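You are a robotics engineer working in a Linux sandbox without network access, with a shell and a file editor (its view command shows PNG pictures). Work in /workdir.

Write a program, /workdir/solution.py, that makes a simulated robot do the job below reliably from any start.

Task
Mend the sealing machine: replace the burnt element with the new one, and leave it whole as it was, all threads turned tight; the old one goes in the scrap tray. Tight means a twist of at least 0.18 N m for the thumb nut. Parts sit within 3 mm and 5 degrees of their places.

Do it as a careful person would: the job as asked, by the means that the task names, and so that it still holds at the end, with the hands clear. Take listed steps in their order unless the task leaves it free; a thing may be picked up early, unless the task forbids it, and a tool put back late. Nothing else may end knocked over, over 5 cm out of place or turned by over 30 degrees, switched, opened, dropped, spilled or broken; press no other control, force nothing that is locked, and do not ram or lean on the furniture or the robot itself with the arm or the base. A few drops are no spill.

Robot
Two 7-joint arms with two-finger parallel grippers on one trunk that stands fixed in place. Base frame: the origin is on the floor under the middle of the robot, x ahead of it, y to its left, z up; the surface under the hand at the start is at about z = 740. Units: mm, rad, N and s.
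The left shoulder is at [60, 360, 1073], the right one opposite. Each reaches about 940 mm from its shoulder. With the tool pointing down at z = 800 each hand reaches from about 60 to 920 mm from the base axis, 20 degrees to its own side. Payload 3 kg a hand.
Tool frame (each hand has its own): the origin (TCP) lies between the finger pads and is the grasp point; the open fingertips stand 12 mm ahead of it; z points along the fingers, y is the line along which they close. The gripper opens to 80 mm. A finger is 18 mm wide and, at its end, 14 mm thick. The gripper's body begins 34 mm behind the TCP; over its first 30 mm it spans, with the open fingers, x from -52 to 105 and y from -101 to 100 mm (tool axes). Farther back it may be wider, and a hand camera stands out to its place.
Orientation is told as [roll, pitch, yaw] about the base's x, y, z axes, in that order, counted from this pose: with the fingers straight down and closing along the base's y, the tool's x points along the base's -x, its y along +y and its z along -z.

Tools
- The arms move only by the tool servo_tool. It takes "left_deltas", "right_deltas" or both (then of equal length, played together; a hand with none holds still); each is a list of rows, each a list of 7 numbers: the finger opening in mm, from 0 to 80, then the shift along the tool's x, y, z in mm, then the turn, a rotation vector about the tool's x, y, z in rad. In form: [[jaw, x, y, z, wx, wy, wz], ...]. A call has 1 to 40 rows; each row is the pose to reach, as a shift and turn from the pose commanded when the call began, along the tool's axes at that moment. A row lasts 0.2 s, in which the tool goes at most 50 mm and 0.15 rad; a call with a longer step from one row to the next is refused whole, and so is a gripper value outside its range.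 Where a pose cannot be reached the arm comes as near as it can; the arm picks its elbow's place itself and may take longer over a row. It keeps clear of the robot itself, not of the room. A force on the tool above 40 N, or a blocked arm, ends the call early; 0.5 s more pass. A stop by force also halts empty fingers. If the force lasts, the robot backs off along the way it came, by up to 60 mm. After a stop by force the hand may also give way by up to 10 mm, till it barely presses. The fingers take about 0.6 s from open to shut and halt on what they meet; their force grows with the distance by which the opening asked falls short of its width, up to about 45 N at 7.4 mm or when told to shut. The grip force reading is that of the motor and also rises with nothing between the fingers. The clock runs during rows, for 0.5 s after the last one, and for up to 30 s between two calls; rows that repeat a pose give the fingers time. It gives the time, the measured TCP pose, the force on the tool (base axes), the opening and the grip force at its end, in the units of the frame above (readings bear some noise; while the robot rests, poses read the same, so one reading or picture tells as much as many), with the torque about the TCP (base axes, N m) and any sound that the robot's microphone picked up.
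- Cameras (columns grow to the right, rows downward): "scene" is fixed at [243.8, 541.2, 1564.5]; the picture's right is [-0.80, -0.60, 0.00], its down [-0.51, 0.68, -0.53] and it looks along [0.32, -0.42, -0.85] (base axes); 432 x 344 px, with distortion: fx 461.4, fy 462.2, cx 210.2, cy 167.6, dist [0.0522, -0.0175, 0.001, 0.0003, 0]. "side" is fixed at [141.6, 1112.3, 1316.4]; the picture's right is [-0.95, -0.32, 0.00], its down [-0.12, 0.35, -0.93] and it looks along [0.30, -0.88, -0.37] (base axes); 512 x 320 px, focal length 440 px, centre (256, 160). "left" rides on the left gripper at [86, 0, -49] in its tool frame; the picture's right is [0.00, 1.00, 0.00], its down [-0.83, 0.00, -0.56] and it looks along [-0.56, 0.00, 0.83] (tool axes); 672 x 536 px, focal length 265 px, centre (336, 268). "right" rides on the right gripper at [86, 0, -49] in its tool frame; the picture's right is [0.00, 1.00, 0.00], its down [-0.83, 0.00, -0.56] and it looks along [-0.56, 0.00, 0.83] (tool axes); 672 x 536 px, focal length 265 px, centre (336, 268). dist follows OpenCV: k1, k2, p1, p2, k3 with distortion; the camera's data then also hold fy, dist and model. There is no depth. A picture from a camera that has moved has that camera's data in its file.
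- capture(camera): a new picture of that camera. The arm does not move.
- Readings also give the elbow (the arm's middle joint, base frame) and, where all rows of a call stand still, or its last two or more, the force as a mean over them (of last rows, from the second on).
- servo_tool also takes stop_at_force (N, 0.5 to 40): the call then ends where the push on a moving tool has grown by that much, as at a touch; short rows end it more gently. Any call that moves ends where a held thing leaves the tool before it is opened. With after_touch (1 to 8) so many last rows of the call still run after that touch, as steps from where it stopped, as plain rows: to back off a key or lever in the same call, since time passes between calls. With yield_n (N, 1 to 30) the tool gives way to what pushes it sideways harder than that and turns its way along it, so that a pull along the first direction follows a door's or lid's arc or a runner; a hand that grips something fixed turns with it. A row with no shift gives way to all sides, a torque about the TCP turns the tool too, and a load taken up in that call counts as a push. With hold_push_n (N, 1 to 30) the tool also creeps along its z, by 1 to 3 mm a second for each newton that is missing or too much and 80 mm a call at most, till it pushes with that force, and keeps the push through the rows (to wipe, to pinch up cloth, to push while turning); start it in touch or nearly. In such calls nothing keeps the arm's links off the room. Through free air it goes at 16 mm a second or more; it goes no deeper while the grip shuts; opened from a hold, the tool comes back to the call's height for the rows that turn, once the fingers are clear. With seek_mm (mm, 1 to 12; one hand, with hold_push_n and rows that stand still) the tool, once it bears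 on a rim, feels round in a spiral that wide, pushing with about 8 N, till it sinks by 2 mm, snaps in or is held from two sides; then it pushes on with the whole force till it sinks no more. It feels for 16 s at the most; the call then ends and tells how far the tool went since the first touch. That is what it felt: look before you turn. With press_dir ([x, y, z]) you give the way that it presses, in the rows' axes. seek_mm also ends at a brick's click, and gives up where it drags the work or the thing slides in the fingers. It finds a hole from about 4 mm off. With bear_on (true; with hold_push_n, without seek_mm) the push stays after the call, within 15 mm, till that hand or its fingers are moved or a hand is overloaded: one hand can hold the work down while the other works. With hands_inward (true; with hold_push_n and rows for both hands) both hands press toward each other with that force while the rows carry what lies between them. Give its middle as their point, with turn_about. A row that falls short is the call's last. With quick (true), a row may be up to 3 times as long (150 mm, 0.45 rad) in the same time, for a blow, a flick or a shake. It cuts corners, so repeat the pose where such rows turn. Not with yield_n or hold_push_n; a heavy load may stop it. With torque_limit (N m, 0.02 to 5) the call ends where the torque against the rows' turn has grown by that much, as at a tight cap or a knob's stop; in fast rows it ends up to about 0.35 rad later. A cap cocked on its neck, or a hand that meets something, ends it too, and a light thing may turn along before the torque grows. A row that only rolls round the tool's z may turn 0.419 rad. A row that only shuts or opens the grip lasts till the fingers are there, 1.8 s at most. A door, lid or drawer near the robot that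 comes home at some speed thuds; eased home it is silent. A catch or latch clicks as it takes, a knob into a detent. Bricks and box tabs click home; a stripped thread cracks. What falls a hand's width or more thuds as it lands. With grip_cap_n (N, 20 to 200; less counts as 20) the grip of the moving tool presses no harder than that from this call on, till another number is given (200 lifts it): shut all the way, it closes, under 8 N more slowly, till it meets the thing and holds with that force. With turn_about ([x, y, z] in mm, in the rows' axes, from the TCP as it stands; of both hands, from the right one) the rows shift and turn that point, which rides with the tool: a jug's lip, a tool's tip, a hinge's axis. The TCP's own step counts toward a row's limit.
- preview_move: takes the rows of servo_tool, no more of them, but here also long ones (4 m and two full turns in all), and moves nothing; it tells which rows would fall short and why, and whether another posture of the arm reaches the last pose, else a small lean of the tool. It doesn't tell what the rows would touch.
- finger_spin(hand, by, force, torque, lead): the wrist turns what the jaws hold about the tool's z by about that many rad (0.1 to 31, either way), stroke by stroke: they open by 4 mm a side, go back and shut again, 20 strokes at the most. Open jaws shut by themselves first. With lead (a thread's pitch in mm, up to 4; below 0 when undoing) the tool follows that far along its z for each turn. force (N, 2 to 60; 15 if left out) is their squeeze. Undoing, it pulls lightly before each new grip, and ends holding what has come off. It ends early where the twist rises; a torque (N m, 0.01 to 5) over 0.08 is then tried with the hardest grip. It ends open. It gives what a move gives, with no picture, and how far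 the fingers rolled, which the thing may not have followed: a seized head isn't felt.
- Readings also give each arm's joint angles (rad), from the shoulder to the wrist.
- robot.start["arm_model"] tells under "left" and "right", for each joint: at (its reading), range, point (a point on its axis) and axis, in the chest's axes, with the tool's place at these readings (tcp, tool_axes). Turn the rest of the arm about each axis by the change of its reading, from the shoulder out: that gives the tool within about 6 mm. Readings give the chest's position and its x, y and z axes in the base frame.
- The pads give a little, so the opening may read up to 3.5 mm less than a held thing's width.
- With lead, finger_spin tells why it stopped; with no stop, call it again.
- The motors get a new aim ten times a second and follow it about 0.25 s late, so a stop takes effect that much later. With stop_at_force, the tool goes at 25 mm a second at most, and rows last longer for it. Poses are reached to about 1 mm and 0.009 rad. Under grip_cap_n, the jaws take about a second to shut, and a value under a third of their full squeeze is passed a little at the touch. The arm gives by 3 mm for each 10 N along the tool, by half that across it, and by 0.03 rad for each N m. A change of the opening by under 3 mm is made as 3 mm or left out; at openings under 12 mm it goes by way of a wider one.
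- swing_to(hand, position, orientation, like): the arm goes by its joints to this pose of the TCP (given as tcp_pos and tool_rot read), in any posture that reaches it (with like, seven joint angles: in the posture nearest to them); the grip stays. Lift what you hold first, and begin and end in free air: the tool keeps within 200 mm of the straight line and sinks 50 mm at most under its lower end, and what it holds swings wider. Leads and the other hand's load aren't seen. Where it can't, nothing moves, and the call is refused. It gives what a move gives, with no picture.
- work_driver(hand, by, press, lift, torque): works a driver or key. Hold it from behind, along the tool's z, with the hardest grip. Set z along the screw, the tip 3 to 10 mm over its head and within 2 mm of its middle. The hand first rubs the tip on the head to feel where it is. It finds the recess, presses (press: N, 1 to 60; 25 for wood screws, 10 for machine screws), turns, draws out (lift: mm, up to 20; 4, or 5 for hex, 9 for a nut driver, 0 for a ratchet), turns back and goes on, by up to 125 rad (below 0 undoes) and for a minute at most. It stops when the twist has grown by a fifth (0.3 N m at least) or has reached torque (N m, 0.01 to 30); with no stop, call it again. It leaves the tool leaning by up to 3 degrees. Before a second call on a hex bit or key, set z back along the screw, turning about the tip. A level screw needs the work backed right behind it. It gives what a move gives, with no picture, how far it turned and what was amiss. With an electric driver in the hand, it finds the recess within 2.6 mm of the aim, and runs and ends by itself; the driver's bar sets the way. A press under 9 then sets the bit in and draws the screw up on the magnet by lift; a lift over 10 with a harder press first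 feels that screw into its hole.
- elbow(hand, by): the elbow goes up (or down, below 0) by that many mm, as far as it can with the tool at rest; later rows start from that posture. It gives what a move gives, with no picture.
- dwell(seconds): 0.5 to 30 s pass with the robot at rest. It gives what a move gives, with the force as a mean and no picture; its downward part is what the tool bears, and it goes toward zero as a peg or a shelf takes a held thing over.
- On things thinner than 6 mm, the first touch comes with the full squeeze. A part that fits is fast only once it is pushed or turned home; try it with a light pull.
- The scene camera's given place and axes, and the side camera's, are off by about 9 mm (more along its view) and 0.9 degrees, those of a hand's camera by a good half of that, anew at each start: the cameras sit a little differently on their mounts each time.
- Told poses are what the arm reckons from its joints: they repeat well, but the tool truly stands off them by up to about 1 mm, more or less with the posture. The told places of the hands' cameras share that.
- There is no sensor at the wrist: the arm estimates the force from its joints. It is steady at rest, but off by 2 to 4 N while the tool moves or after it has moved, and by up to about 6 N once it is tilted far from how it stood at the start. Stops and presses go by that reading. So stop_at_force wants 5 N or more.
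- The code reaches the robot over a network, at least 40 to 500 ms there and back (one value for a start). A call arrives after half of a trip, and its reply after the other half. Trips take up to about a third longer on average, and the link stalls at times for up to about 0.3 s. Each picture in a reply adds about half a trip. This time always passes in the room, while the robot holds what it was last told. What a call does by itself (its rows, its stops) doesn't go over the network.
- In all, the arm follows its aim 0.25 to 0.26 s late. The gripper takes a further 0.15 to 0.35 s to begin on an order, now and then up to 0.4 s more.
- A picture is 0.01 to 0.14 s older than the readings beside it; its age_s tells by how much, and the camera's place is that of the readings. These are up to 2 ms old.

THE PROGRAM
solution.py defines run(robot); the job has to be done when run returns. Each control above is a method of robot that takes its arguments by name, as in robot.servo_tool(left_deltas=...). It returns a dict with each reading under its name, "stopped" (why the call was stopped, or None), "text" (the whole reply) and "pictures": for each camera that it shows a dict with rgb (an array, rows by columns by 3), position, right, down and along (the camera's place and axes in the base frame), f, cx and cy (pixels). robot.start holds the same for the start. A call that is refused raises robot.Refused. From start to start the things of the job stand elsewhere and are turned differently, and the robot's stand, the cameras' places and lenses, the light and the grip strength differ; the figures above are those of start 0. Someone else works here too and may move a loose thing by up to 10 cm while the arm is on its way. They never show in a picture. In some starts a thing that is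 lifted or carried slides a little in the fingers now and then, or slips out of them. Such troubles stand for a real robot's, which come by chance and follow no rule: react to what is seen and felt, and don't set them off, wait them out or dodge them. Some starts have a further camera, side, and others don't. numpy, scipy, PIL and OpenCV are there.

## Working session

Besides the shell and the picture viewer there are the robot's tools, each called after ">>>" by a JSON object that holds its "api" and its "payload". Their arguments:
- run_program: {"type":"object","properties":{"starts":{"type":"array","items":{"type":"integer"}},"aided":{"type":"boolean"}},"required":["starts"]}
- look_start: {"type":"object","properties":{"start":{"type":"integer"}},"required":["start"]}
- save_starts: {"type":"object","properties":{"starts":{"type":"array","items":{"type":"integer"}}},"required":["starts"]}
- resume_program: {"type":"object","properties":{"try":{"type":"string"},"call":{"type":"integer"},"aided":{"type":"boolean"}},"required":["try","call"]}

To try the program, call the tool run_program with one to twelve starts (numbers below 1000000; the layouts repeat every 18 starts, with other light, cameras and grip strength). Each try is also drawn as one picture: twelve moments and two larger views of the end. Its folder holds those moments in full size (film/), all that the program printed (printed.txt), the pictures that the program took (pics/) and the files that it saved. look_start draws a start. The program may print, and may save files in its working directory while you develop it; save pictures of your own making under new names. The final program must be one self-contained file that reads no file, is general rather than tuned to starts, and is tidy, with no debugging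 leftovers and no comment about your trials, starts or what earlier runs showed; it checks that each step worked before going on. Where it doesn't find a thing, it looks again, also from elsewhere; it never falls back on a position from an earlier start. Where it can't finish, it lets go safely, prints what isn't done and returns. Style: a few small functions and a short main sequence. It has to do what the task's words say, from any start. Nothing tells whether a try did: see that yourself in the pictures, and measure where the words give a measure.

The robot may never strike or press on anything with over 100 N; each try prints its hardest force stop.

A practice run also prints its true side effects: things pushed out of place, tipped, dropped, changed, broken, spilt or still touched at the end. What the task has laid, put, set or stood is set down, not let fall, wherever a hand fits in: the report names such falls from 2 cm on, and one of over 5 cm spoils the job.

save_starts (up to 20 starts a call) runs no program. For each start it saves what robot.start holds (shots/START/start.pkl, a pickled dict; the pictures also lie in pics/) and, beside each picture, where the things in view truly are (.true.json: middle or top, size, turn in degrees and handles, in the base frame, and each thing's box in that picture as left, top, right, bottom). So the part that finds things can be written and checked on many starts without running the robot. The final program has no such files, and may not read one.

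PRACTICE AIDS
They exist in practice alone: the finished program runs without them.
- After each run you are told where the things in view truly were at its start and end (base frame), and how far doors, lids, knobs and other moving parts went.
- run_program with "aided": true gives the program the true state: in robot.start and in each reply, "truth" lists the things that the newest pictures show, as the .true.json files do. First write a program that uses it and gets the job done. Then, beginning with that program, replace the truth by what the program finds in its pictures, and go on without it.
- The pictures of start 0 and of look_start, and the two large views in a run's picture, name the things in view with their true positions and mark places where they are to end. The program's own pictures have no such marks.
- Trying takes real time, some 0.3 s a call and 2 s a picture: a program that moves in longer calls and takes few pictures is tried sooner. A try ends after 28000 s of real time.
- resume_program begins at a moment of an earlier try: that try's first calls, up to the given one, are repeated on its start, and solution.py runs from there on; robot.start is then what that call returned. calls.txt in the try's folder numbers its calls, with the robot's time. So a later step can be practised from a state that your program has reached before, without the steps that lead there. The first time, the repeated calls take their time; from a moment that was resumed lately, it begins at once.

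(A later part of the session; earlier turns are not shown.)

```bash
cd /workdir; cat src/1_head.py src/2_shapes.py src/3_vision.py
```

```text
"""Replace the burnt element of the sealing machine.

Lengths are in mm, angles in rad. A pose is a 4 x 4 matrix with z up. A hand's pose lies at its
TCP, with x pointing away from its camera. A thing's pose lies at the middle of its underside,
with x along its length; the machine's lies at the middle of its bed, with x toward the hinge.
"""
from itertools import product
from operator import itemgetter

import cv2
import numpy as np
from numpy.linalg import inv, norm
from scipy import ndimage
from scipy.optimize import least_squares
from scipy.spatial import ConvexHull
from scipy.spatial.transform import Rotation

TABLE = 740
RANDOM = np.random.default_rng(0)


class Trouble(Exception):
    """A step did not work out."""


# ---------------------------------------------------------------- poses

def pose(x=0, y=0, z=0, yaw=0, pitch=0, roll=0):
    matrix = np.eye(4)
    matrix[:3, :3] = Rotation.from_euler("xyz", [roll, pitch, yaw]).as_matrix()
    matrix[:3, 3] = x, y, z
    return matrix


def coords(matrix):
    """The arguments of pose() that give this matrix."""
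    return np.r_[matrix[:3, 3], Rotation.from_matrix(matrix[:3, :3]).as_euler("xyz")[::-1]]


def apply(matrix, points):
    return np.asarray(points, float) @ matrix[:3, :3].T + matrix[:3, 3]


def raised(matrix, z):
    """The same pose at the height z."""
    return pose(z=z - matrix[2, 3]) @ matrix


def level(matrix, z=None):
    """The same pose without its tilt, and at the height z if that is given."""
    x, y, height, yaw = coords(matrix)[:4]
    return pose(x, y, height if z is None else z, yaw)


def wrap(angle):
    return (angle + np.pi) % (2 * np.pi) - np.pi


HALF_TURN = pose(yaw=np.pi)


# ---------------------------------------------------------------- shapes

class Solid:
    """A convex body: its faces hide things, and its edges can be matched to a picture."""

    def __init__(self, points):
        hull = ConvexHull(points)
        self.corners, self.volume = hull.points[hull.vertices], hull.volume
        self.faces = np.unique(hull.equations.round(4), axis=0)
        face, corner = np.nonzero(hull.neighbors > np.arange(len(hull.neighbors))[:, None])
        normals = hull.equations[np.c_[face, hull.neighbors[face, corner]], :3]
        ends = hull.points[hull.simplices[face[:, None], (corner[:, None] + [1, 2]) % 3]]
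        bend = (normals[:, 0] * normals[:, 1]).sum(1)
        real = bend < 0.9999
        self.ends, self.normals, self.sharp = ends[real], normals[real], bend[real] < 0.5

    def edges(self, eye):
        """End points of the outline and the sharp edges, as seen from eye."""
        facing = (self.normals * (eye - self.ends[:, :1])).sum(2) > 0
        return self.ends[np.where(self.sharp, facing.any(1), facing.sum(1) == 1)]

    def hides(self, points, eye):
        start = points @ self.faces[:, :3].T + self.faces[:, 3] + 0.25
        slope = (eye - points) @ self.faces[:, :3].T + 1e-9
        enter = np.where(slope < 0, -start / slope, 0).max(1, initial=0)
        leave = np.where(slope > 0, -start / slope, 1).min(1, initial=1)
        return enter < leave


def circle(radius, count):
    turn = np.arange(count) * 2 * np.pi / count
    return radius * np.c_[np.cos(turn), np.sin(turn), 0 * turn]


def block(x, y, z, radius=0):
    """A box with rounded edges. x, y and z are ranges; a single number means both ways."""
    spans = [sorted(s) if np.ndim(s) else (-s, s) for s in (x, y, z)]
    corners = np.array(list(product(*[(low + radius, high - radius) for low, high in spans])))
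    ball = np.vstack([np.roll(circle(radius, 16), k, axis=1) for k in range(3)])
    return Solid((corners[:, None] + ball).reshape(-1, 3))


def disc(x, radius, z, place=pose()):
    """A cylinder that is upright in the frame place; a very thin one serves as the rim of a hole."""
    return Solid(apply(place, [point + (x, 0, h) for point in circle(radius, 24) for h in z]))


def bounds(points):
    return np.percentile(points, [0, 100], axis=0)


def resting(corners, quarters):
    """The pose in which a body comes to rest after rolling about x by so many quarter turns."""
    turn = pose(roll=quarters * np.pi / 2)
    faces = ConvexHull(apply(turn, corners - bounds(corners).mean(0))).equations
    x, y = faces[(faces[:, 2] / faces[:, 3]).argmax(), :2]
    turn = pose(pitch=x, roll=-y) @ turn
    low, high = bounds(apply(turn, corners))
    return pose(0, -(low[1] + high[1]) / 2, -low[2]) @ turn


def fingers(width):
    """Generous outlines of a gripper, in its hand's frame."""
    solids = [block((-33, 52), 101, (37, 90))]
    for side in (1, -1):
        for rings in ((-12.5, -1, 15), (8, -1, 17)), ((8, 6, 17), (22, 15, 28), (45, 0, 28)):
            solids.append(Solid([(x, side * (width / 2 + y), z) for x in (-11, 11)
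                                 for z, *span in rings for y in span]))
    return solids


def dots(*patches):
    """Points all over level rectangles, each given by its ranges in x and y and its height."""
    return np.array([point for *spans, z in patches for point in
                     product(*[np.linspace(*span, int(np.ptp(span) / 7) + 2) for span in spans], [z])])


def underside(width):
    """Points all over the underside of a gripper with its fingers, in its hand's frame."""
    steps = product(BOTH, ((0, 14, -12), (14, 17, 2), (17, 28, 14)))
    return np.vstack([GRIPPER, dots(*[((-9, 9), side * (width / 2 + np.array(span)), z)
                                      for side, (*span, z) in steps])])


BOTH = (1, -1)
GRIPPER = dots(((-34, 34), (-101, 101), 35), ((-105, -34), (-25, 25), 35),
               ((-33, 52), (-101, 101), 90), ((-55, 55), (-55, 55), 230))
PRONG = (4.3, 36.3), (4.3, 47.2), (9.2, 52.8), (13.7, 52.8), (13.7, 36.3)
MACHINE = ([block((-145, 184.6), 39.8, (-48.6, 0), 4.9), block(102, 9.1, (0.2, 0.25)),
            block((-115, 35), (-40.2, -40.15), (-43.3, -8.9))]
           + [block((149.3, 176.7), (20 * s, 25.8 * s), (0, 36.3)) for s in BOTH]
           + [Solid([(163 + x * end, y * s, z) for x, z in PRONG for y in (20, 25.8)])
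              for s in BOTH for end in BOTH]
           + [disc(117 * s, 3, (0, 17)) for s in BOTH] + [disc(92 * s, 1.9, (0, 9)) for s in BOTH])
ELEMENT = ([block(84, 6.9, (0, 8.9))] + [disc(92 * s, 7.4, (0, 4.2)) for s in BOTH]
           + [disc(92 * s, 2.5, (4.2, 4.25)) for s in BOTH])
FOLDS = [[(19, 1.5), (19, 0)], [(10.4, 1.5), (8.9, 0)], [(10.4, 12.4), (8.9, 10.9)]]
FOLDS += [[(-y, z) for y, z in fold] for fold in FOLDS[::-1]]
COVER = [Solid([(80 * s, y, z) for y, z in one + other for s in BOTH])
         for one, other in zip(FOLDS, FOLDS[1:])]
FRAME = [solid for s in BOTH for solid in (
    block((102.3 * s, 133 * s), 24, (0, 2.5)), block(102.3, (11.6 * s, 24 * s), (0, 2.5)),
    block(95, (21.7 * s, 24 * s), (2.5, 10.1)), disc(117 * s, 3.85, (2.5, 2.55)))]
NUT = [disc(0, 12.75, (0, 12)), disc(0, 3.3, (12, 12.05))]
PIN = pose(-163, 0, 27)
ARM = ([block(78, 7, (0, 12.4)), disc(0, 3.95, (-30, 30), PIN @ pose(roll=np.pi / 2)),
        block((-178.4, 126), 16.2, (13.4, 35.1), 2.7), block((70.7, 151.7), 20.5, (22.8, 45.4), 6.7)]
       + [block((-173.8, -152.2), (16.2 * s, 18.8 * s), (15, 36)) for s in BOTH])
ARM_BACK = np.linspace([-80, 0, 35.2], [55, 0, 35.2], 30)
ARM_PAD = np.linspace([-70, 0, -0.1], [70, 0, -0.1], 30)
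TRAY = [Solid([corner + point for corner in product((-115.5, 115.5), (-39.7, 39.7), (24.9, 25))
               for point in circle(9, 16)])]
TRAY_ENDS = dots(*[((100 * s, 115 * s), (-36, 36), 25.1) for s in BOTH])


# Colours are tests on a = log(red / green) and b = log(blue / green), both counted from the
# table's, and on the log of the brightness against the surroundings.
COLOURS = {
    "blue": lambda a, b, light: b - a > 0.25,
    "blue and black": lambda a, b, light: (b - a > 0.25) | (light < -0.6),
    "red": lambda a, b, light: a > 0.6,
    "orange": lambda a, b, light: (b < -0.4) & (a > 0.15) & (a < 0.6),
    "brass": lambda a, b, light: (b < -0.55) & (a < 0.6),
    "white": lambda a, b, light: (light > 0.1) & (np.hypot(a, b) < 0.2),
    "dark": lambda a, b, light: np.hypot(a - 0.14, b + 0.13) < np.where(light < -0.1, 0.2, 0.09),
    "steel": None,
}


UPRIGHT, ON_SIDE, ON_BACK = range(3)


def somersault(length, lean):
    """The hand's way as it lifts one end of a part and takes it over the other, toward -x.

    With lean, the hand itself tips the part past the upright before that touches the table.
    """
    way = [(0, 15.5, 0.55), (0, 60, 0.55), (0, length + 16, 0.55), (0, length + 16, -1.3)]
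    for angle in np.linspace(0, 1.5, 8):
        way.append((-length * (np.sin(angle) + 0.12 * np.sin(2 * angle)), 6 + length * np.cos(angle),
                    max(1.5 * (angle - 1.5), -1.3)))
    return np.array([pose(x, 0, z, 0, pitch * lean) for x, z, pitch in way])


class Thing:
    """Something that stands free or is borne by a carrier: a hand, or the machine."""

    def __init__(self, name, model, colour, height=TABLE, symmetry=2):
        self.name, self.model, self.colour = name, model, COLOURS[colour]
        self.height, self.upright_symmetry = height, symmetry
        self.carrier, self.offset, self.astray = None, None, False
        self.lay(UPRIGHT)

    def lay(self, lying):
        """Give it the shape that it has when it lies this way up."""
        corners = np.vstack([solid.corners for solid in self.model])
        self.lying, self.turned = lying, resting(corners, lying) if lying else np.eye(4)
        self.solids = [Solid(apply(self.turned, solid.corners)) for solid in self.model]
        self.low, self.high = bounds(apply(self.turned, corners))
        self.ends = np.array([self.low, self.high]) * [1, 0, 0]
        self.symmetry = 1 if lying == ON_SIDE else self.upright_symmetry

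    @property
    def pose(self):
        return self.offset if self.carrier is None else self.carrier.pose @ self.offset

    def put(self, place, carrier=None):
        self.carrier = carrier
        self.offset = place if carrier is None else inv(carrier.pose) @ place

    def seen_at(self, place):
        self.put(level(self.nearest(place, self.pose), self.height))

    def turns(self):
        """The turns after which it looks the same."""
        return np.array([pose(yaw=2 * np.pi * k / self.symmetry) for k in range(self.symmetry)])

    def nearest(self, place, model):
        """Of the poses that look like place, the one that is turned most like model, if any."""
        if model is None:
            return place
        return max(place @ self.turns(), key=lambda turned: turned[:, 0] @ model[:, 0])

    def apart(self, one, other):
        """How far its ends lie apart in two poses."""
        if self.symmetry > 2:
            return norm((one - other)[:3, 3])
        return norm(apply(one - other, self.ends), axis=1).max()

    def covers(self, points, margin=0):
        """Which points lie within its outline as seen from above."""
        local = apply(inv(level(self.pose)), points)[..., :2]
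        return ((local > self.low[:2] - margin) & (local < self.high[:2] + margin)).all(-1)

    def relief(self, points):
        """The height of its top over points, or 0 where it does not cover them."""
        local, heights = apply(inv(level(self.pose)), points)[..., :2], np.zeros(points.shape[:-1])
        for solid in self.solids:
            low, high = bounds(solid.corners)
            over = ((local > low[:2]) & (local < high[:2])).all(-1)
            heights = np.maximum(heights, over * (self.pose[2, 3] + high[2]))
        return heights


class Part(Thing):
    """A part of the machine.

    seat is the pose in which it is set on the machine, and entry how far above that it is clear
    of everything; home is where it ends, which for a nut is lower by the length of its thread,
    and play how far from there its ends may be seen.
    grip is the hand's pose on it, and leeway how far from its middle it can be gripped at need.
    widths holds, for each way in which it can lie, the opening at which the fingers meet it.
    From the pose stand the hand sees it best.
    """

    def __init__(self, name, model, colour, hand, seat, entry, grip, widths,
                 leeway=60, squeeze=200, thread=0, step=0, play=2.8, **more):
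        super().__init__(name, model, colour, **more)
        self.hand, self.seat, self.entry, self.home = hand, seat, entry, pose(z=-thread) @ seat
        self.grip, self.widths, self.leeway, self.squeeze = grip, widths, leeway, squeeze
        self.stand, self.play = grip @ pose(step), play

    @property
    def width(self):
        return self.widths[self.lying]

    def put(self, place, carrier=None):
        super().put(place, carrier)
        self.astray &= carrier is None

    def seen_at(self, place):
        self.put(self.nearest(place, self.pose), self.carrier)

    def hold(self):
        """The pose of the hand that bears it, in its frame, but leaning no more than a hand can."""
        *position, pitch, roll = coords(inv(self.offset))
        return pose(*position, np.clip(pitch, -0.2, 0.55), np.clip(roll, -0.54, 0.54))

    def somersaults(self):
        """Two ways of the hand that turn it over. The press arm swings on its pin by itself."""
        if self.model is ARM:
            way = level(PIN, 0) @ HALF_TURN @ somersault(315, lean=False)
            return way, way @ HALF_TURN
        way = pose(self.high[0] - 22) @ somersault(2 * self.high[0] - 22, lean=True)
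        return way, HALF_TURN @ way

# ---------------------------------------------------------------- pictures

CELL = 3
GRID = np.mgrid[150:990:CELL, -780:870:CELL, 0:1.0][..., 0].transpose(1, 2, 0)


def camera_pose(picture):
    matrix = pose(*picture["position"])
    axes = np.c_[picture["right"], picture["down"], picture["along"]]
    matrix[:3, :3] = Rotation.from_matrix(axes).as_matrix()
    return matrix


class View:
    """One picture of a hand's camera."""

    def __init__(self, picture, hand):
        self.rgb, self.hand = picture["rgb"], hand
        self.focal, self.centre = picture["f"], np.array([picture["cx"], picture["cy"]])
        self.told = hand.pose @ hand.bracket
        self.gripper = hand.pose, fingers(hand.width)
        shade = cv2.GaussianBlur(12 * np.sqrt(self.rgb.astype("f4") + 4), (0, 0), 0.7)
        self.slopes = [cv2.Sobel(shade, -1, *d) / 8 for d in ((1, 0), (0, 1))]

    @property
    def camera(self):
        return self.told @ self.hand.mount

    def project(self, points):
        """Pixels of points in the base frame, their depths, and whether they are in the picture."""
        local = apply(inv(self.camera), points)
        depth = np.maximum(local[..., 2], 1)
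        pixels = self.centre + self.focal * local[..., :2] / depth[..., None]
        inside = (depth > 15) & (np.abs(pixels - self.centre) < self.centre - 3).all(-1)
        return pixels, depth, inside

    def hidden(self, points, bodies):
        """Which points lie behind the gripper or behind bodies, a list of (pose, solids)."""
        hidden = np.zeros(len(points), bool)
        for place, solids in [self.gripper, *bodies]:
            local, eye = apply(inv(place), points), apply(inv(place), self.camera[:3, 3])
            for solid in solids:
                hidden[~hidden] = solid.hides(local[~hidden], eye)
        return hidden

    def colours(self, points, bodies=()):
        """Colours a, b and log brightness at a grid of points, and which of these are seen."""
        pixels, _, seen = self.project(points)
        seen[seen] = ~self.hidden(points[seen], bodies)
        rgb = sample(cv2.blur(self.rgb, (2, 2)), pixels + 0.5)
        red, green, blue = np.log(rgb + 3.0).transpose(2, 0, 1)
        return red - green - self.hand.cast[0], blue - green - self.hand.cast[1], green, seen

    def outline(self, bodies, others):
        """Points every few pixels along the visible edges of bodies, and the edges' directions."""
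        eye = self.camera[:3, 3]
        ends = np.vstack([apply(place, solid.edges(apply(inv(place), eye)))
                          for place, solids in bodies for solid in solids])
        counts = np.ceil(norm(ends[:, 1] - ends[:, 0], axis=1) / 0.7).astype(int)
        steps = np.repeat((ends[:, 1] - ends[:, 0]) / counts[:, None], counts, axis=0)
        number = np.arange(len(steps)) - np.repeat(np.cumsum(counts) - counts, counts)
        points = np.repeat(ends[:, 0], counts, axis=0) + (number[:, None] + 0.5) * steps
        pixels, _, inside = self.project(points)
        run = np.cumsum(norm(self.project(points + steps)[0] - pixels, axis=1) * inside)
        keep = np.diff(run // 4, prepend=0) > 0
        keep[keep] = ~self.hidden(points[keep], [*bodies, *others])
        return points[keep], steps[keep]

    def probe(self, origin, points, steps, reach):
        """Edge strength across the outline, reach pixels both ways in steps of a half, and the
        pixels by which each outline point moves for each coordinate of the pose origin."""
        pixels, depth, _ = self.project(points)
        plane = np.cross(points - self.camera[:3, 3], steps)
        plane /= norm(plane @ self.camera[:3, :2], axis=1, keepdims=True) + 1e-9
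        across = plane @ self.camera[:3, :2]
        shift = plane @ origin[:3, :3] * (self.focal / depth)[:, None]
        motion = np.c_[shift, np.cross(apply(inv(origin), points), shift)[:, ::-1]]
        line = pixels[:, None] + np.arange(-2 * reach, 2 * reach + 1)[:, None] / 2 * across[:, None]
        along = across[:, None, ::-1] * [1, -1]
        gx, gy = [sum(sample(slope, line + k * along) for k in (-1.2, 0, 1.2)) / 3
                  for slope in self.slopes]
        nx, ny = across.T[..., None, None]
        strength = norm(gx * nx + gy * ny, axis=2) - 0.7 * norm(gy * nx - gx * ny, axis=2)
        return ndimage.white_tophat(np.maximum(strength, 0), (1, 15)), motion


def sample(image, pixels):
    return cv2.remap(image, pixels.astype("f4"), None, cv2.INTER_CUBIC)


def best_guess(strength, motion, spread):
    """The change of pose within spread that lays the most of the outline on edges."""
    middle = strength.shape[1] // 2
    blur = np.median(norm(motion * spread, axis=1)) / 6
    merit = ndimage.gaussian_filter1d(strength / (strength + 6), max(blur, 0.8), axis=1)
    scaled = motion * (spread + 1e-6)
    leverage = (scaled @ inv(scaled.T @ scaled + 10 * np.eye(6)) * scaled).sum(1)
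    leverage = np.minimum(leverage, 8 * leverage.mean())
    some = RANDOM.choice(len(motion), 400, p=leverage / leverage.sum())
    guesses = RANDOM.uniform(-1, 1, (2500, 6)) * spread
    index = np.clip(2 * motion[some] @ guesses.T + middle + 0.5, 0, 2 * middle).astype(int)
    return guesses[np.take_along_axis(merit[some], index, 1).sum(0).argmax()]


def nearest_edges(strength):
    """For each outline point, the offset in pixels of the likeliest edge, and trust in it."""
    offsets = (np.arange(strength.shape[1]) - strength.shape[1] // 2)[1:-1] / 2
    left, top, right = strength[:, :-2], strength[:, 1:-1], strength[:, 2:]
    peaks = np.where((top > left) & (top >= right), top, 0)
    best = np.arange(len(top)), (np.sqrt(peaks) * np.exp(-(offsets / 2.5) ** 2)).argmax(1)
    fine = (left - right)[best] / np.minimum((left - 2 * top + right)[best], -1e-6) / 4
    return offsets[best[1]] + np.clip(fine, -0.5, 0.5), np.clip((peaks[best] - 0.7) / 3, 0, 1)


def adjustment(strength, motion, spread, drift, width):
    """The small change of pose that lays the outline on the edges within about width pixels, and
    how well each point then lies on one. drift is the change that was made before."""
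    offsets, trust = nearest_edges(strength)
    change = np.zeros(6)
    for _ in range(6):
        weight = trust / (1 + ((offsets - motion @ change) / width) ** 2) ** 2 / 4
        change = np.linalg.solve(motion.T * weight @ motion + np.diag(spread ** -2),
                                 motion.T @ (weight * offsets) - drift / spread ** 2)
    return change, trust * np.exp(-(offsets - motion @ change) ** 4)


def fit(views, guess, pieces, spread, others=()):
    """Refine the pose of pieces, a list of (offset, solids), that is known to within spread.

    Returns the pose, and the share of the outline that lies on edges.
    """
    spread, place = np.array(spread, float), guess
    for reach, scale in (36, 1), (20, 0.5), (30, np.eye(6)[0]), (10, 0.2), (4, 1.5), (4, 0.8), (4, 0.5):
        bodies = [(place @ offset, solids) for offset, solids in pieces]
        outlines = [(view, *view.outline(bodies, others)) for view in views]
        probes = [view.probe(place, points, steps, reach)
                  for view, points, steps in outlines if len(points) > 11]
        if not probes:
            return guess, 0
        strength, motion = map(np.vstack, zip(*probes))
        if reach > 4:
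            change = best_guess(strength, motion, spread * scale)
        else:
            change, hits = adjustment(strength, motion, spread, coords(inv(guess) @ place), scale)
        place = place @ pose(*change)
    say = motion[:, :2] ** 2 + 0.015 * (motion[:, :2] ** 2).mean()
    in_sight = len(hits) / sum(len(view.outline(bodies, [])[0]) for view in views)
    return place, np.sqrt(np.prod(hits @ say / say.sum(0))) * min(1, 2.5 * in_sight)


def patches(view, thing, height):
    """Which cells of the GRID show the colour of thing, if that stands at this height."""
    bottom, top = bounds(max(thing.solids, key=lambda solid: solid.volume).corners[:, 2])
    masks = []
    for z in (bottom, top) if top - bottom > 20 else (top,):
        a, b, light, seen = view.colours(GRID + [0, 0, height + z])
        contrast = ndimage.white_tophat(light, 17) - ndimage.black_tophat(light, 17)
        mask = ndimage.binary_closing(thing.colour(a, b, contrast) & seen,
                                      iterations=int((thing.high - thing.low)[1] / 10))
        masks.append(ndimage.binary_fill_holes(mask))
    return np.all(masks, 0)


def grain(view, height):
    """Edges on the GRID as complex numbers: how clear each is, and twice the angle of its normal."""
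    *_, light, seen = view.colours(GRID + [0, 0, height])
    gx, gy = np.gradient(light)
    slope = (gx + 1j * gy) ** 2 * ndimage.binary_erosion(seen, iterations=2)
    return ndimage.uniform_filter(slope, 2) / (ndimage.uniform_filter(np.abs(slope), 2) + 0.02 ** 2)


def mean_over(image, stencil):
    return cv2.filter2D(image.astype("f4"), -1, (stencil / stencil.sum()).astype("f4"))


def candidates(view, thing, height, count=3):
    """Rough poses at this height, near the thing's last, with patches of its colour and size.

    Bare steel has no colour of its own, so there the edges of its ends and sides count.
    """
    middle, half = (thing.low + thing.high)[:2] / 2, (thing.high - thing.low)[:2] / 2
    cues = patches(view, thing, height) if thing.colour else grain(view, height + 2.5)
    steps = np.arange(-int(norm(half) / CELL) - 5, int(norm(half) / CELL) + 6) * CELL
    square = np.dstack([*np.meshgrid(steps, steps, indexing="ij"), np.zeros((len(steps),) * 2)])
    yaws = np.arange(0, np.pi, 0.05) if thing.symmetry < 3 else [0]
    scores = []
    for yaw in yaws:
        outside = np.abs(apply(pose(yaw=-yaw), square)[..., :2]) - half
        beyond = outside.max(-1)
        if thing.colour:
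            scores.append(mean_over(cues, beyond < 0) - mean_over(cues, np.abs(beyond - 6) < 6))
        else:
            crosswise = (cues * np.exp(-2j * yaw)).real
            ends, sides = [mean_over(sign * crosswise, (np.abs(beyond) < 3) & (outside.argmax(-1) == k))
                           for k, sign in enumerate(BOTH)]
            scores.append(np.sqrt(ends.clip(0) * sides.clip(0)))
    score, turn = np.max(scores, 0), np.argmax(scores, 0)
    if thing.offset is not None:
        score[norm(GRID[..., :2] - thing.pose[:2, 3], axis=2) > 230] = 0
    for _ in range(count):
        cell = np.unravel_index(score.argmax(), score.shape)
        if score[cell] < 0.2:
            return
        for flip in (0, np.pi) if thing.symmetry == 1 else (0,):
            yield pose(*GRID[cell][:2], height, yaws[turn[cell]] - flip) @ pose(*-middle)
        score[norm(GRID - GRID[cell], axis=2) < 30] = 0
```

```bash
cd /workdir; cat src/4_hand.py src/5_table.py; cat dev/patch.py
```

```text
# ---------------------------------------------------------------- hands

CARRY, HIGH = 900, 1000
TO_TOOL = np.array([-1, 1, -1, -1, 1, -1])
WRIST = pose(z=230)
STROKE = 1.1


class Hand:
    """One arm with its gripper and camera.

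    bracket is the camera's told pose on the hand, mount its true pose against the told one, and
    cast the table's colour in it.
    """

    def __init__(self, robot, name, side):
        self.robot, self.name, self.side = robot, name, side
        self.home, self.front = pose(386, 340 * side, 1110), np.array([430, 25 + 275 * side, CARRY])
        self.jaw, self.mount, self.cast = 80, np.eye(4), np.zeros(2)
        self.read(robot.start)
        self.bracket = inv(self.pose) @ camera_pose(robot.start["pictures"][name])

    def read(self, reply):
        self.pose = pose(*reply[self.name + "_tcp_pos"], *reply[self.name + "_tool_rot"][::-1])
        self.width = reply[self.name + "_width"]
        self.joints = np.array(reply[self.name + "_joint angles"])

    def look(self):
        return View(self.robot.capture(camera=self.name)["pictures"][self.name], self)

    def posture(self, poses):
        """Distance from the shoulder, the yaw that suits the wrist best, and the turn from that."""
        x, y = poses[..., 0, 3] - 60, poses[..., 1, 3] - 360 * self.side
        easy = np.arctan2(y, x) - self.side * np.pi / 4
        return np.hypot(x, y), easy, wrap(np.arctan2(poses[..., 1, 0], poses[..., 0, 0]) - easy)

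    def slack(self, poses):
        """How far, roughly in mm, poses lie within the arm's range."""
        (reach, _, turn), lean = self.posture(poses @ WRIST), norm(poses[..., 2, :2], axis=-1)
        return np.min([240 - np.abs(reach - 540), 5 * (780 - reach),
                       100 * (2.75 - np.abs(turn) - 2 * lean), 25 * (2.4 + self.side * turn)], 0)

    def strain(self, poses):
        """How much too far poses lean toward the shoulder, which stretches the wrist out straight."""
        outward = self.posture(poses)[1] + self.side * np.pi / 4
        lean = poses[..., 0, 2] * np.cos(outward) + poses[..., 1, 2] * np.sin(outward)
        return np.maximum(-0.15 - lean, 0)

    def unwound(self, place):
        """The coordinates of a pose, with the yaw as the wrist has to count it."""
        values, (_, easy, turn) = coords(place), self.posture(place)
        values[3] = easy + (turn if place is self.pose else np.clip(turn, -2.8, 2.8))
        return values

    def play(self, steps, jaws=None, **options):
        """Go through poses that are counted from the present one. Tells why it stopped, if so."""
        jaws = jaws or [self.jaw] * len(steps)
        shifts = [np.r_[s[:3, 3], Rotation.from_matrix(s[:3, :3]).as_rotvec()] for s in steps]
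        options[self.name + "_deltas"] = np.c_[jaws, shifts * TO_TOOL].tolist()
        reply = self.robot.servo_tool(**options)
        self.jaw = jaws[-1]
        self.read(reply)
        if "left the tool" in str(reply["stopped"]):
            self.read(self.robot.dwell(seconds=1))
            raise Trouble(f"a part slipped out of the {self.name} hand")
        return reply["stopped"]

    def path(self, goal, pace):
        """Poses on the straight way to goal, pace mm apart."""
        start, end = self.unwound(self.pose), self.unwound(goal)
        count = int(max(min(37, norm((end - start)[:3]) / pace), norm((end - start)[3:]) / 0.135)) + 1
        return np.array([pose(*values) for values in np.linspace(start, end, count + 1)[1:]])

    def move(self, goal, pace=45, **stops):
        """Go straight to goal, by pace mm a row. Only a move with stops may end short of it."""
        path = self.path(goal, pace)
        for way in np.array_split(path, len(path) // 39 + 1):
            stopped = self.play(inv(self.pose) @ [*way, way[-1], way[-1]], **stops)
            if not stops and (stopped or norm((self.pose - way[-1])[:3, 3]) > 15):
                raise Trouble(f"the {self.name} hand did not get through")
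        if not stops and goal[2, 3] > CARRY - 5 and abs(self.joints[2]) > 0.22:
            self.swing(self.pose)
        return stopped

    def swing(self, goal):
        """Go to goal by the joints and with the elbow upright, if the arm can.

        On straight ways the elbow drifts out sideways, most of all close to the trunk.
        """
        (_, easy, turn), values = self.posture(goal), coords(goal).tolist()
        like = self.joints * [0, 1, 0, 1, 0, 1, 0]
        like[[0, 6]] = np.array([-easy, turn]) * self.side - np.pi / 4
        try:
            self.read(self.robot.swing_to(hand=self.name, position=values[:3],
                                          orientation=values[:2:-1], like=like.tolist()))
        except self.robot.Refused:
            return False
        return True

    def rise(self, by, pace=15, **stops):
        return self.move(pose(z=by) @ self.pose, pace, **stops)

    def travel(self, goal):
        """Go to a goal in free air. Low ways that are long or turn much lead by the front."""
        if self.pose[2, 3] < CARRY - 15:
            self.rise(CARRY - self.pose[2, 3])
        start, end = self.unwound(self.pose), self.unwound(goal)
        far = norm((end - start)[:2]) > 160 or abs(end[3] - start[3]) > 0.7
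        yaws = self.posture(pose(*self.front))[1] + np.array([-2.7, 2.7])
        detour = [pose(*self.front, np.clip(yaw, *yaws), *tilt)
                  for _, _, z, yaw, *tilt in (start, end) if far and z < HIGH]
        for place in *detour, goal:
            if max(self.pose[2, 3], place[2, 3]) < HIGH or not self.swing(place):
                self.move(place)

    def settle(self, goal, span):
        """Correct place and yaw, till points span mm ahead and behind lie as close as they can."""
        for tolerance in np.arange(0.35, 1.3, 0.08):
            x, y, _, yaw = coords(inv(level(self.pose)) @ level(goal))[:4]
            if np.hypot(x, abs(y) + abs(yaw) * span) < tolerance:
                return
            self.move(level(self.pose) @ pose(x, y, 0, yaw) @ inv(level(self.pose)) @ self.pose)

    def feel_in(self):
        """Press down lightly and feel round, till what is held sinks into its place."""
        self.play([np.eye(4)] * 2, hold_push_n=8, seek_mm=3)

    def wiggle_down(self, depth):
        """Go down slowly while turning a little to and fro."""
        shares = np.r_[np.linspace(0, 1, 37), 1, 1]
        poses = [pose(z=-depth * share) @ self.pose @ pose(yaw=0.018 * np.sin(6 * np.pi * share))
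                 for share in shares]
        self.play(inv(self.pose) @ poses, stop_at_force=12)

    def grip(self, opening, squeeze=200):
        self.play([np.eye(4)] * 2, [min(opening, 80)] * 2, grip_cap_n=squeeze)

    def twirl(self, middle, turns, width):
        """Turn a nut anticlockwise, in short strokes to both sides of the pose middle."""
        strokes, sweep = round(abs(turns) * 2 * np.pi / STROKE), np.sign(turns) * STROKE
        stroke = [pose(yaw=-sweep * k / 3) for k in (0, 1, 2, 3, 3, 2, 1, 0)]
        self.grip(width + 8)
        self.move(middle @ pose(yaw=sweep / 2))
        self.settle(middle @ pose(yaw=sweep / 2), 0)
        for done in range(0, strokes, 5):
            count = min(5, strokes - done)
            if self.play(stroke * count, ([width + 8] * 4 + [0] * 4) * count, grip_cap_n=200):
                raise Trouble("the fingers were stopped at the nut")
            if abs(self.width - width) > 4:
                raise Trouble("the nut is not between the fingers")

    def wrench(self, torque):
        """Give a nut a last short turn and let go. Tells whether the twist rose to torque."""
        reply = self.robot.finger_spin(hand=self.name, by=0.7, force=45, torque=torque, lead=1)
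        self.read(reply)
        self.jaw = self.width
        return "twist" in str(reply["stopped"])


# ---------------------------------------------------------------- the table

LOW = TABLE + 60


def table_colour(view):
    a, b, _, seen = view.colours(GRID + [0, 0, TABLE])
    middle = seen & (np.abs(GRID[..., :2] - [600, 0]) < [150, 550]).all(-1)
    return view.hand.cast + [np.median(a[middle]), np.median(b[middle])]


def clearance(blocked, poses, low, high):
    """For each pose, how far a rectangle in its frame keeps from the blocked cells of the GRID."""
    distance = ndimage.distance_transform_edt(~blocked) - ndimage.distance_transform_edt(blocked)
    sides = [np.linspace(low[k], high[k], int((high[k] - low[k]) / 12) + 2) for k in (0, 1)]
    points = poses[:, :2] @ np.array(list(product(*sides, [0], [1]))).T
    cells = (points.transpose(1, 0, 2) - GRID[0, 0, :2, None, None]) / CELL
    return CELL * ndimage.map_coordinates(distance, cells, order=0).min(1)


class Chart:
    """Where a view shows the table bare, and where it shows something unknown standing.

    What is unknown counts as LOW if the table shows all round it, and else as a wall.
    """

    def __init__(self, view, things):
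        a, b, light, seen = view.colours(GRID + [0, 0, TABLE])
        tint = np.hypot(cv2.blur(a, (3, 3)), cv2.blur(b, (3, 3)))
        plain = seen & (tint < 0.08) & (ndimage.gaussian_gradient_magnitude(light, 1) < 0.04)
        areas, _ = ndimage.label(ndimage.binary_opening(plain, iterations=2))
        self.bare = areas == np.bincount(areas[areas > 0]).argmax()
        self.things, self.tried = things, []
        boxes = [(t.pose, [block(*np.c_[t.low - 25, t.high + 25])]) for t in things]
        known = seen & view.hidden((GRID + [0, 0, TABLE]).reshape(-1, 3), boxes).reshape(seen.shape)
        ahead = self.bare & (np.abs(GRID[..., 1] - view.hand.front[1]) < 100)
        self.edge = np.percentile(GRID[ahead if ahead.any() else self.bare][:, 0], 0.5)
        unknown = ~self.bare & ~known & (GRID[..., 0] > self.edge + 20)
        self.unknown = ndimage.binary_opening(unknown, iterations=3)
        self.walls = self.unknown & ~ndimage.binary_fill_holes(self.bare | known)

    def room(self, hand, poses):
        """How much room the gripper, its camera and the wrist have in each of these poses."""
        lowest = apply(poses[0], GRIPPER)[:, 2].min() - 6
        tall = self.walls | self.unknown & (lowest < LOW)
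        for thing in self.things:
            standing = thing.carrier is not hand and not thing.astray
            if standing and thing.pose[2, 3] + thing.high[2] > lowest:
                tall |= thing.covers(GRID)
        return np.min([clearance(tall, poses @ pose(z=50), (-33, -101), (52, 101)),
                       clearance(tall, poses @ pose(z=50), (-105, -25), (-33, 25)),
                       clearance(self.walls, poses @ WRIST, (-33, -55), (52, 55)),
                       hand.slack(poses)], 0)

    def headroom(self, poses, opening):
        """How far the gripper stays above all else in each of these poses."""
        tops = [thing.relief(GRID) for thing in self.things if not thing.astray]
        walls = np.where(ndimage.binary_dilation(self.walls, iterations=4), 2 * LOW, TABLE)
        relief = ndimage.grey_dilation(np.max([*tops, walls, LOW * self.unknown], 0), 2)
        points = poses[:, :3, :3] @ underside(opening).T + poses[:, :3, 3:]
        cells = (points[:, :2].transpose(1, 0, 2) - GRID[0, 0, :2, None, None]) / CELL
        return (points[:, 2] - ndimage.map_coordinates(relief, cells, order=0, cval=TABLE)).min(1)

    def lets_through(self, part, poses):
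        """Whether the hand can carry part through these poses, high above the known things."""
        return min(self.room(part.hand, poses).min(),
                   clearance(self.unknown, poses @ part.offset, part.low, part.high).min()) > 20

    def free_grip(self, part):
        """A pose and an opening with which the hand gets at part, however that lies."""
        hand, middle, choices = part.hand, pose(z=part.grip[2, 3]), []
        turns = part.turns() if part.symmetry > 1 else [np.eye(4), HALF_TURN]
        for turn, x in product(turns, np.unique(np.linspace(-1, 1, 5) * part.leeway)):
            spot = part.pose @ turn @ pose(x) @ middle
            *place, pitch, roll = coords(spot)
            tilts = np.sign(roll) * np.unique(np.minimum(abs(roll), [0, 0.12, 0.25, 0.4, 0.5, 0.6]))
            for lean, tilt, lift in product((0, 0.3, -0.3, 0.55, -0.55), tilts, (0, 2, 4, 7)):
                cost = abs(x) / 20 + 8 * abs(lean) + 30 * abs(roll - tilt) + abs(lift - 8 * abs(roll))
                if lift < part.high[2] - part.grip[2, 3] + 9:
                    choices.append((cost, pose(*place, pitch + lean, tilt) @ pose(z=lift)))
        costs, poses = map(np.array, zip(*choices))
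        costs += np.abs(hand.posture(poses)[2]) + 20 * hand.strain(poses)
        costs += 1000 * (hand.slack(poses) < -40)
        openings = part.width + np.array([20, 12, 6])
        costs = np.array([costs - opening / 3 + 1000 * (self.headroom(poses, opening) < 0.5)
                          - self.headroom(poses, opening + 10).clip(-2, 0) for opening in openings])
        if costs.min() > 500:
            raise Trouble(f"the fingers cannot get at the {part.name}")
        width, best = np.unravel_index(costs.argmin(), costs.shape)
        return poses[best], openings[width]

    def free_drag(self, part):
        """A pose in which the shut fingers press on part, and a shift that draws it into the open."""
        hand, shifts = part.hand, np.array([pose(*shift) for shift in circle(55, 16)])
        gain = self.room(hand, shifts @ level(part.pose, TABLE + 14))
        costs, poses = [], []
        for x, yaw, lean in product((0, 0.3, -0.3), np.arange(16) * np.pi / 8, (0, 0.3, 0.55, -0.3)):
            top = apply(part.pose, part.high * [x, 0, 1])
            poses.append(pose(*top, yaw, lean) @ pose(z=12))
            costs.append(10 * abs(x) + 8 * abs(lean))
        poses = np.array(poses)
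        costs += 20 * hand.strain(poses) - self.room(hand, poses).clip(None, 25)
        costs += 1000 * ((self.headroom(poses, 0) < 3) | (hand.slack(poses) < -40))
        if costs.min() > 900:
            raise Trouble(f"the fingers cannot get at the {part.name}")
        return poses[costs.argmin()], shifts[gain.argmax()]

    def room_to_turn(self, part, places):
        """How much room the hand has for either somersault of part, from each of these places."""
        hand = part.hand
        return np.array([np.min([self.room(hand, places @ step) - 25 * hand.strain(places @ step)
                                 for step in way[[0, 3, 6, -1]]], 0) for way in part.somersaults()])

    def free_place(self, part):
        """A pose on the bare table at which part can be laid down and picked up again."""
        hand, taken = part.hand, ~self.bare
        for thing in self.things:
            taken |= thing.covers(GRID) & (thing is not part)
        draws = RANDOM.uniform([250, 120, TABLE, -np.pi], [820, 760, TABLE, np.pi], (15000, 4))
        places = np.array([pose(*draw) for draw in draws * [1, hand.side, 1, 1]])
        grips, holds = places @ part.grip, places @ part.hold()
        on_the_way = grips.copy()
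        on_the_way[:, :3, 3] = 0.7 * grips[:, :3, 3] + 0.3 * hand.front + [0, 0, CARRY]
        rooms = [self.room(hand, poses) for poses in (grips, holds, on_the_way, places @ part.stand)]
        outline = part.low, part.high + [0, 60 * (part.lying == ON_SIDE), 0]
        room = np.min([*rooms, clearance(taken, places, *outline) - 10], 0)
        way = norm(places[:, :2, 3] - hand.front[:2], axis=1)
        turn = np.abs(hand.posture(places)[2]) + norm((places - part.pose)[:, :2, 0], axis=1)
        again = sum(norm((places - place)[:, :2, 3], axis=1) < 50 for place in self.tried)
        cost = 0.04 * way + 2 * turn + 200 * hand.strain(holds) + 10 * again
        cost -= 0.15 * rooms[0].clip(None, 100)
        cost -= 0.4 * clearance(GRID[..., 0] < self.edge, places, *outline).clip(None, 60)
        if part.lying == ON_BACK:
            cost -= 3 * self.room_to_turn(part, places).max(0).clip(None, 15)
        if room.max() < -8:
            raise Trouble(f"there is no room for the {part.name}")
        self.tried.append(places[np.argmax(np.clip(room, None, 28) + 4 * np.clip(room, None, 0) - cost)])
        return self.tried[-1]


# ---- development logging
import pickle, time, traceback
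np.set_printoptions(suppress=True, precision=2, linewidth=200)
_S = np.array([1, 1, 1, 1e3, 1e3, 1e3]); _st = dict(n=0, calls=0, t=0, bench=None)
def _log(*a):
    with open('log.txt', 'a') as f: print(*a, file=f)
def _c(m): return ' '.join(f'{v:.1f}' for v in coords(m)[:3]) + ' | ' + ' '.join(f'{v:.0f}' for v in coords(m)[3:] * 1e3)
class _Robot:
    def __init__(s, r): s.r, s.start, s.Refused = r, r.start, r.Refused
    def servo_tool(s, **k):
        o = s.r.servo_tool(**k); _st['calls'] += 1; _st['t'] = o['time']; h = 'left' if 'left_deltas' in k else 'right'
        x = [l for l in o['text'].split('\n') if not l.startswith(('left', 'right', 'chest', 'time', 'stops so far', 'head pan'))]
        _log(f"  c{_st['calls']} t{o['time']:.0f} {h[0]} n{len(k[h+'_deltas'])}", {a: b for a, b in k.items() if 'deltas' not in a} or '', o[h+'_tcp_pos'], o[h+'_tool_rot'][::-1], 'w', o[h+'_width'], 'F', o[h+'_force'], 'Tz', o[h+'_wrist_torque'][2], 'j3', o[h+'_joint angles'][2], 'ey', round(o[h+'_elbow'][1]), ('X ' + ' '.join(x)[:200]) if ''.join(x) else '')
        return o
    def swing_to(s, **k):
        h = k['hand']
        try: o = s.r.swing_to(**k)
        except s.Refused as e: _log('!! REFUSED swing', k, e); raise
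        _st['calls'] += 1
        x = [l for l in o['text'].split('\n') if not l.startswith(('left', 'right', 'chest', 'time', 'stops so far', 'head pan'))]
        _log(f"  c{_st['calls']} t{o['time']:.0f} {h[0]} swing", o[h+'_tcp_pos'], 'j3', o[h+'_joint angles'][2], 'ey', round(o[h+'_elbow'][1]), ('X ' + ' '.join(x)[:200]) if ''.join(x) else ''); return o
    def finger_spin(s, **k):
        o = s.r.finger_spin(**k); _st['calls'] += 1; h = k['hand']
        x = [l for l in o['text'].split('\n') if not l.startswith(('left', 'right', 'chest', 'time', 'stops so far', 'head pan'))]
        _log(f"  c{_st['calls']} t{o['time']:.0f} {h[0]} spin", o[h+'_tcp_pos'], o[h+'_tool_rot'][2], 'X ' + ' '.join(x)[:200]); return o
    def dwell(s, **k): _st['calls'] += 1; return s.r.dwell(**k)
    def capture(s, **k):
        o = s.r.capture(**k); _st['calls'] += 1; _st['truth'] = o.get('truth'); return o
_look = Hand.look
def look(self):
    v = _look(self); _st['n'] += 1; v.n = _st['n']; b = _st['bench']
    pic = dict(rgb=cv2.imencode('.png', v.rgb)[1], f=v.focal, cx=v.centre[0], cy=v.centre[1], position=v.told[:3, 3], right=v.told[:3, 0], down=v.told[:3, 1], along=v.told[:3, 2])
    pickle.dump(dict(pic=pic, pose=self.pose, width=self.width, mount=self.mount, cast=self.cast, truth=_st['truth'], hand=self.name, state=_state(b)), open(f'v{v.n}.pkl', 'wb'))
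    _log(f"LOOK v{v.n} c{_st['calls']} {self.name}", _c(self.pose)); return v
Hand.look = look
def _all(b): return [b.machine, b.tray, b.rest, *b.parts]
def _state(b):
    return dict(v2=1, things=[(None if t.carrier is None else t.carrier.name, None if t.offset is None else t.offset.tolist()) for t in _all(b)], grip=b.old.grip.tolist(), astray=[p.astray for p in b.parts], lying=[p.lying for p in b.parts], front=[h.front.tolist() for h in b.hands],
                hands=[(h.mount.tolist(), list(map(float, h.cast)), h.bracket.tolist(), float(h.jaw)) for h in b.hands])
_fit = fit
def fit(views, guess, pieces, spread, others=()):
    p, q = _fit(views, guess, pieces, spread, others); view = views[0]
    if spread is FALLEN or len(views) > 1 and spread is LYING or (spread is SLID or spread is ASKEW) and q < .6: return p, q
    name = [t.name for t in _all(_st['bench']) if t.solids is pieces[0][1]][-1]
    _log(f"   FIT v{view.n} {name} s{spread[0]:.0f} q{q:.2f} at", _c(p), ' d', _c(inv(guess) @ p)); return p, q
def _traced(name):
    f = getattr(Bench, name)
    def g(self, *a):
        _st['bench'] = self
        _log(f"== {name} {getattr(a[0], 'name', '') if a else ''} c{_st['calls']} t{_st['t']:.0f} cpu{time.process_time():.0f}")
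        if name in ('park', 'scrap', 'refit', 'tighten'): pickle.dump(_state(self), open(f"s{_st['calls']}.pkl", 'wb'))
        try: return f(self, *a)
        except Trouble as e: _log('!! TROUBLE', name, e); raise
        finally:
            if a and isinstance(a[0], Part) and a[0].offset is not None: _log('   ->', name, getattr(a[0].carrier, 'name', None), _c(a[0].offset))
    g.__name__ = name; setattr(Bench, name, g)
for _n in 'survey calibrate park scrap refit take tighten retrieve set_down drag topple turn_over look_round'.split(): _traced(_n)
_run = run
def run(robot):
    try: _run(_Robot(robot))
    except Exception: _log(traceback.format_exc()); raise
    _log('END', _st['t'], _st['calls'], time.process_time())
```

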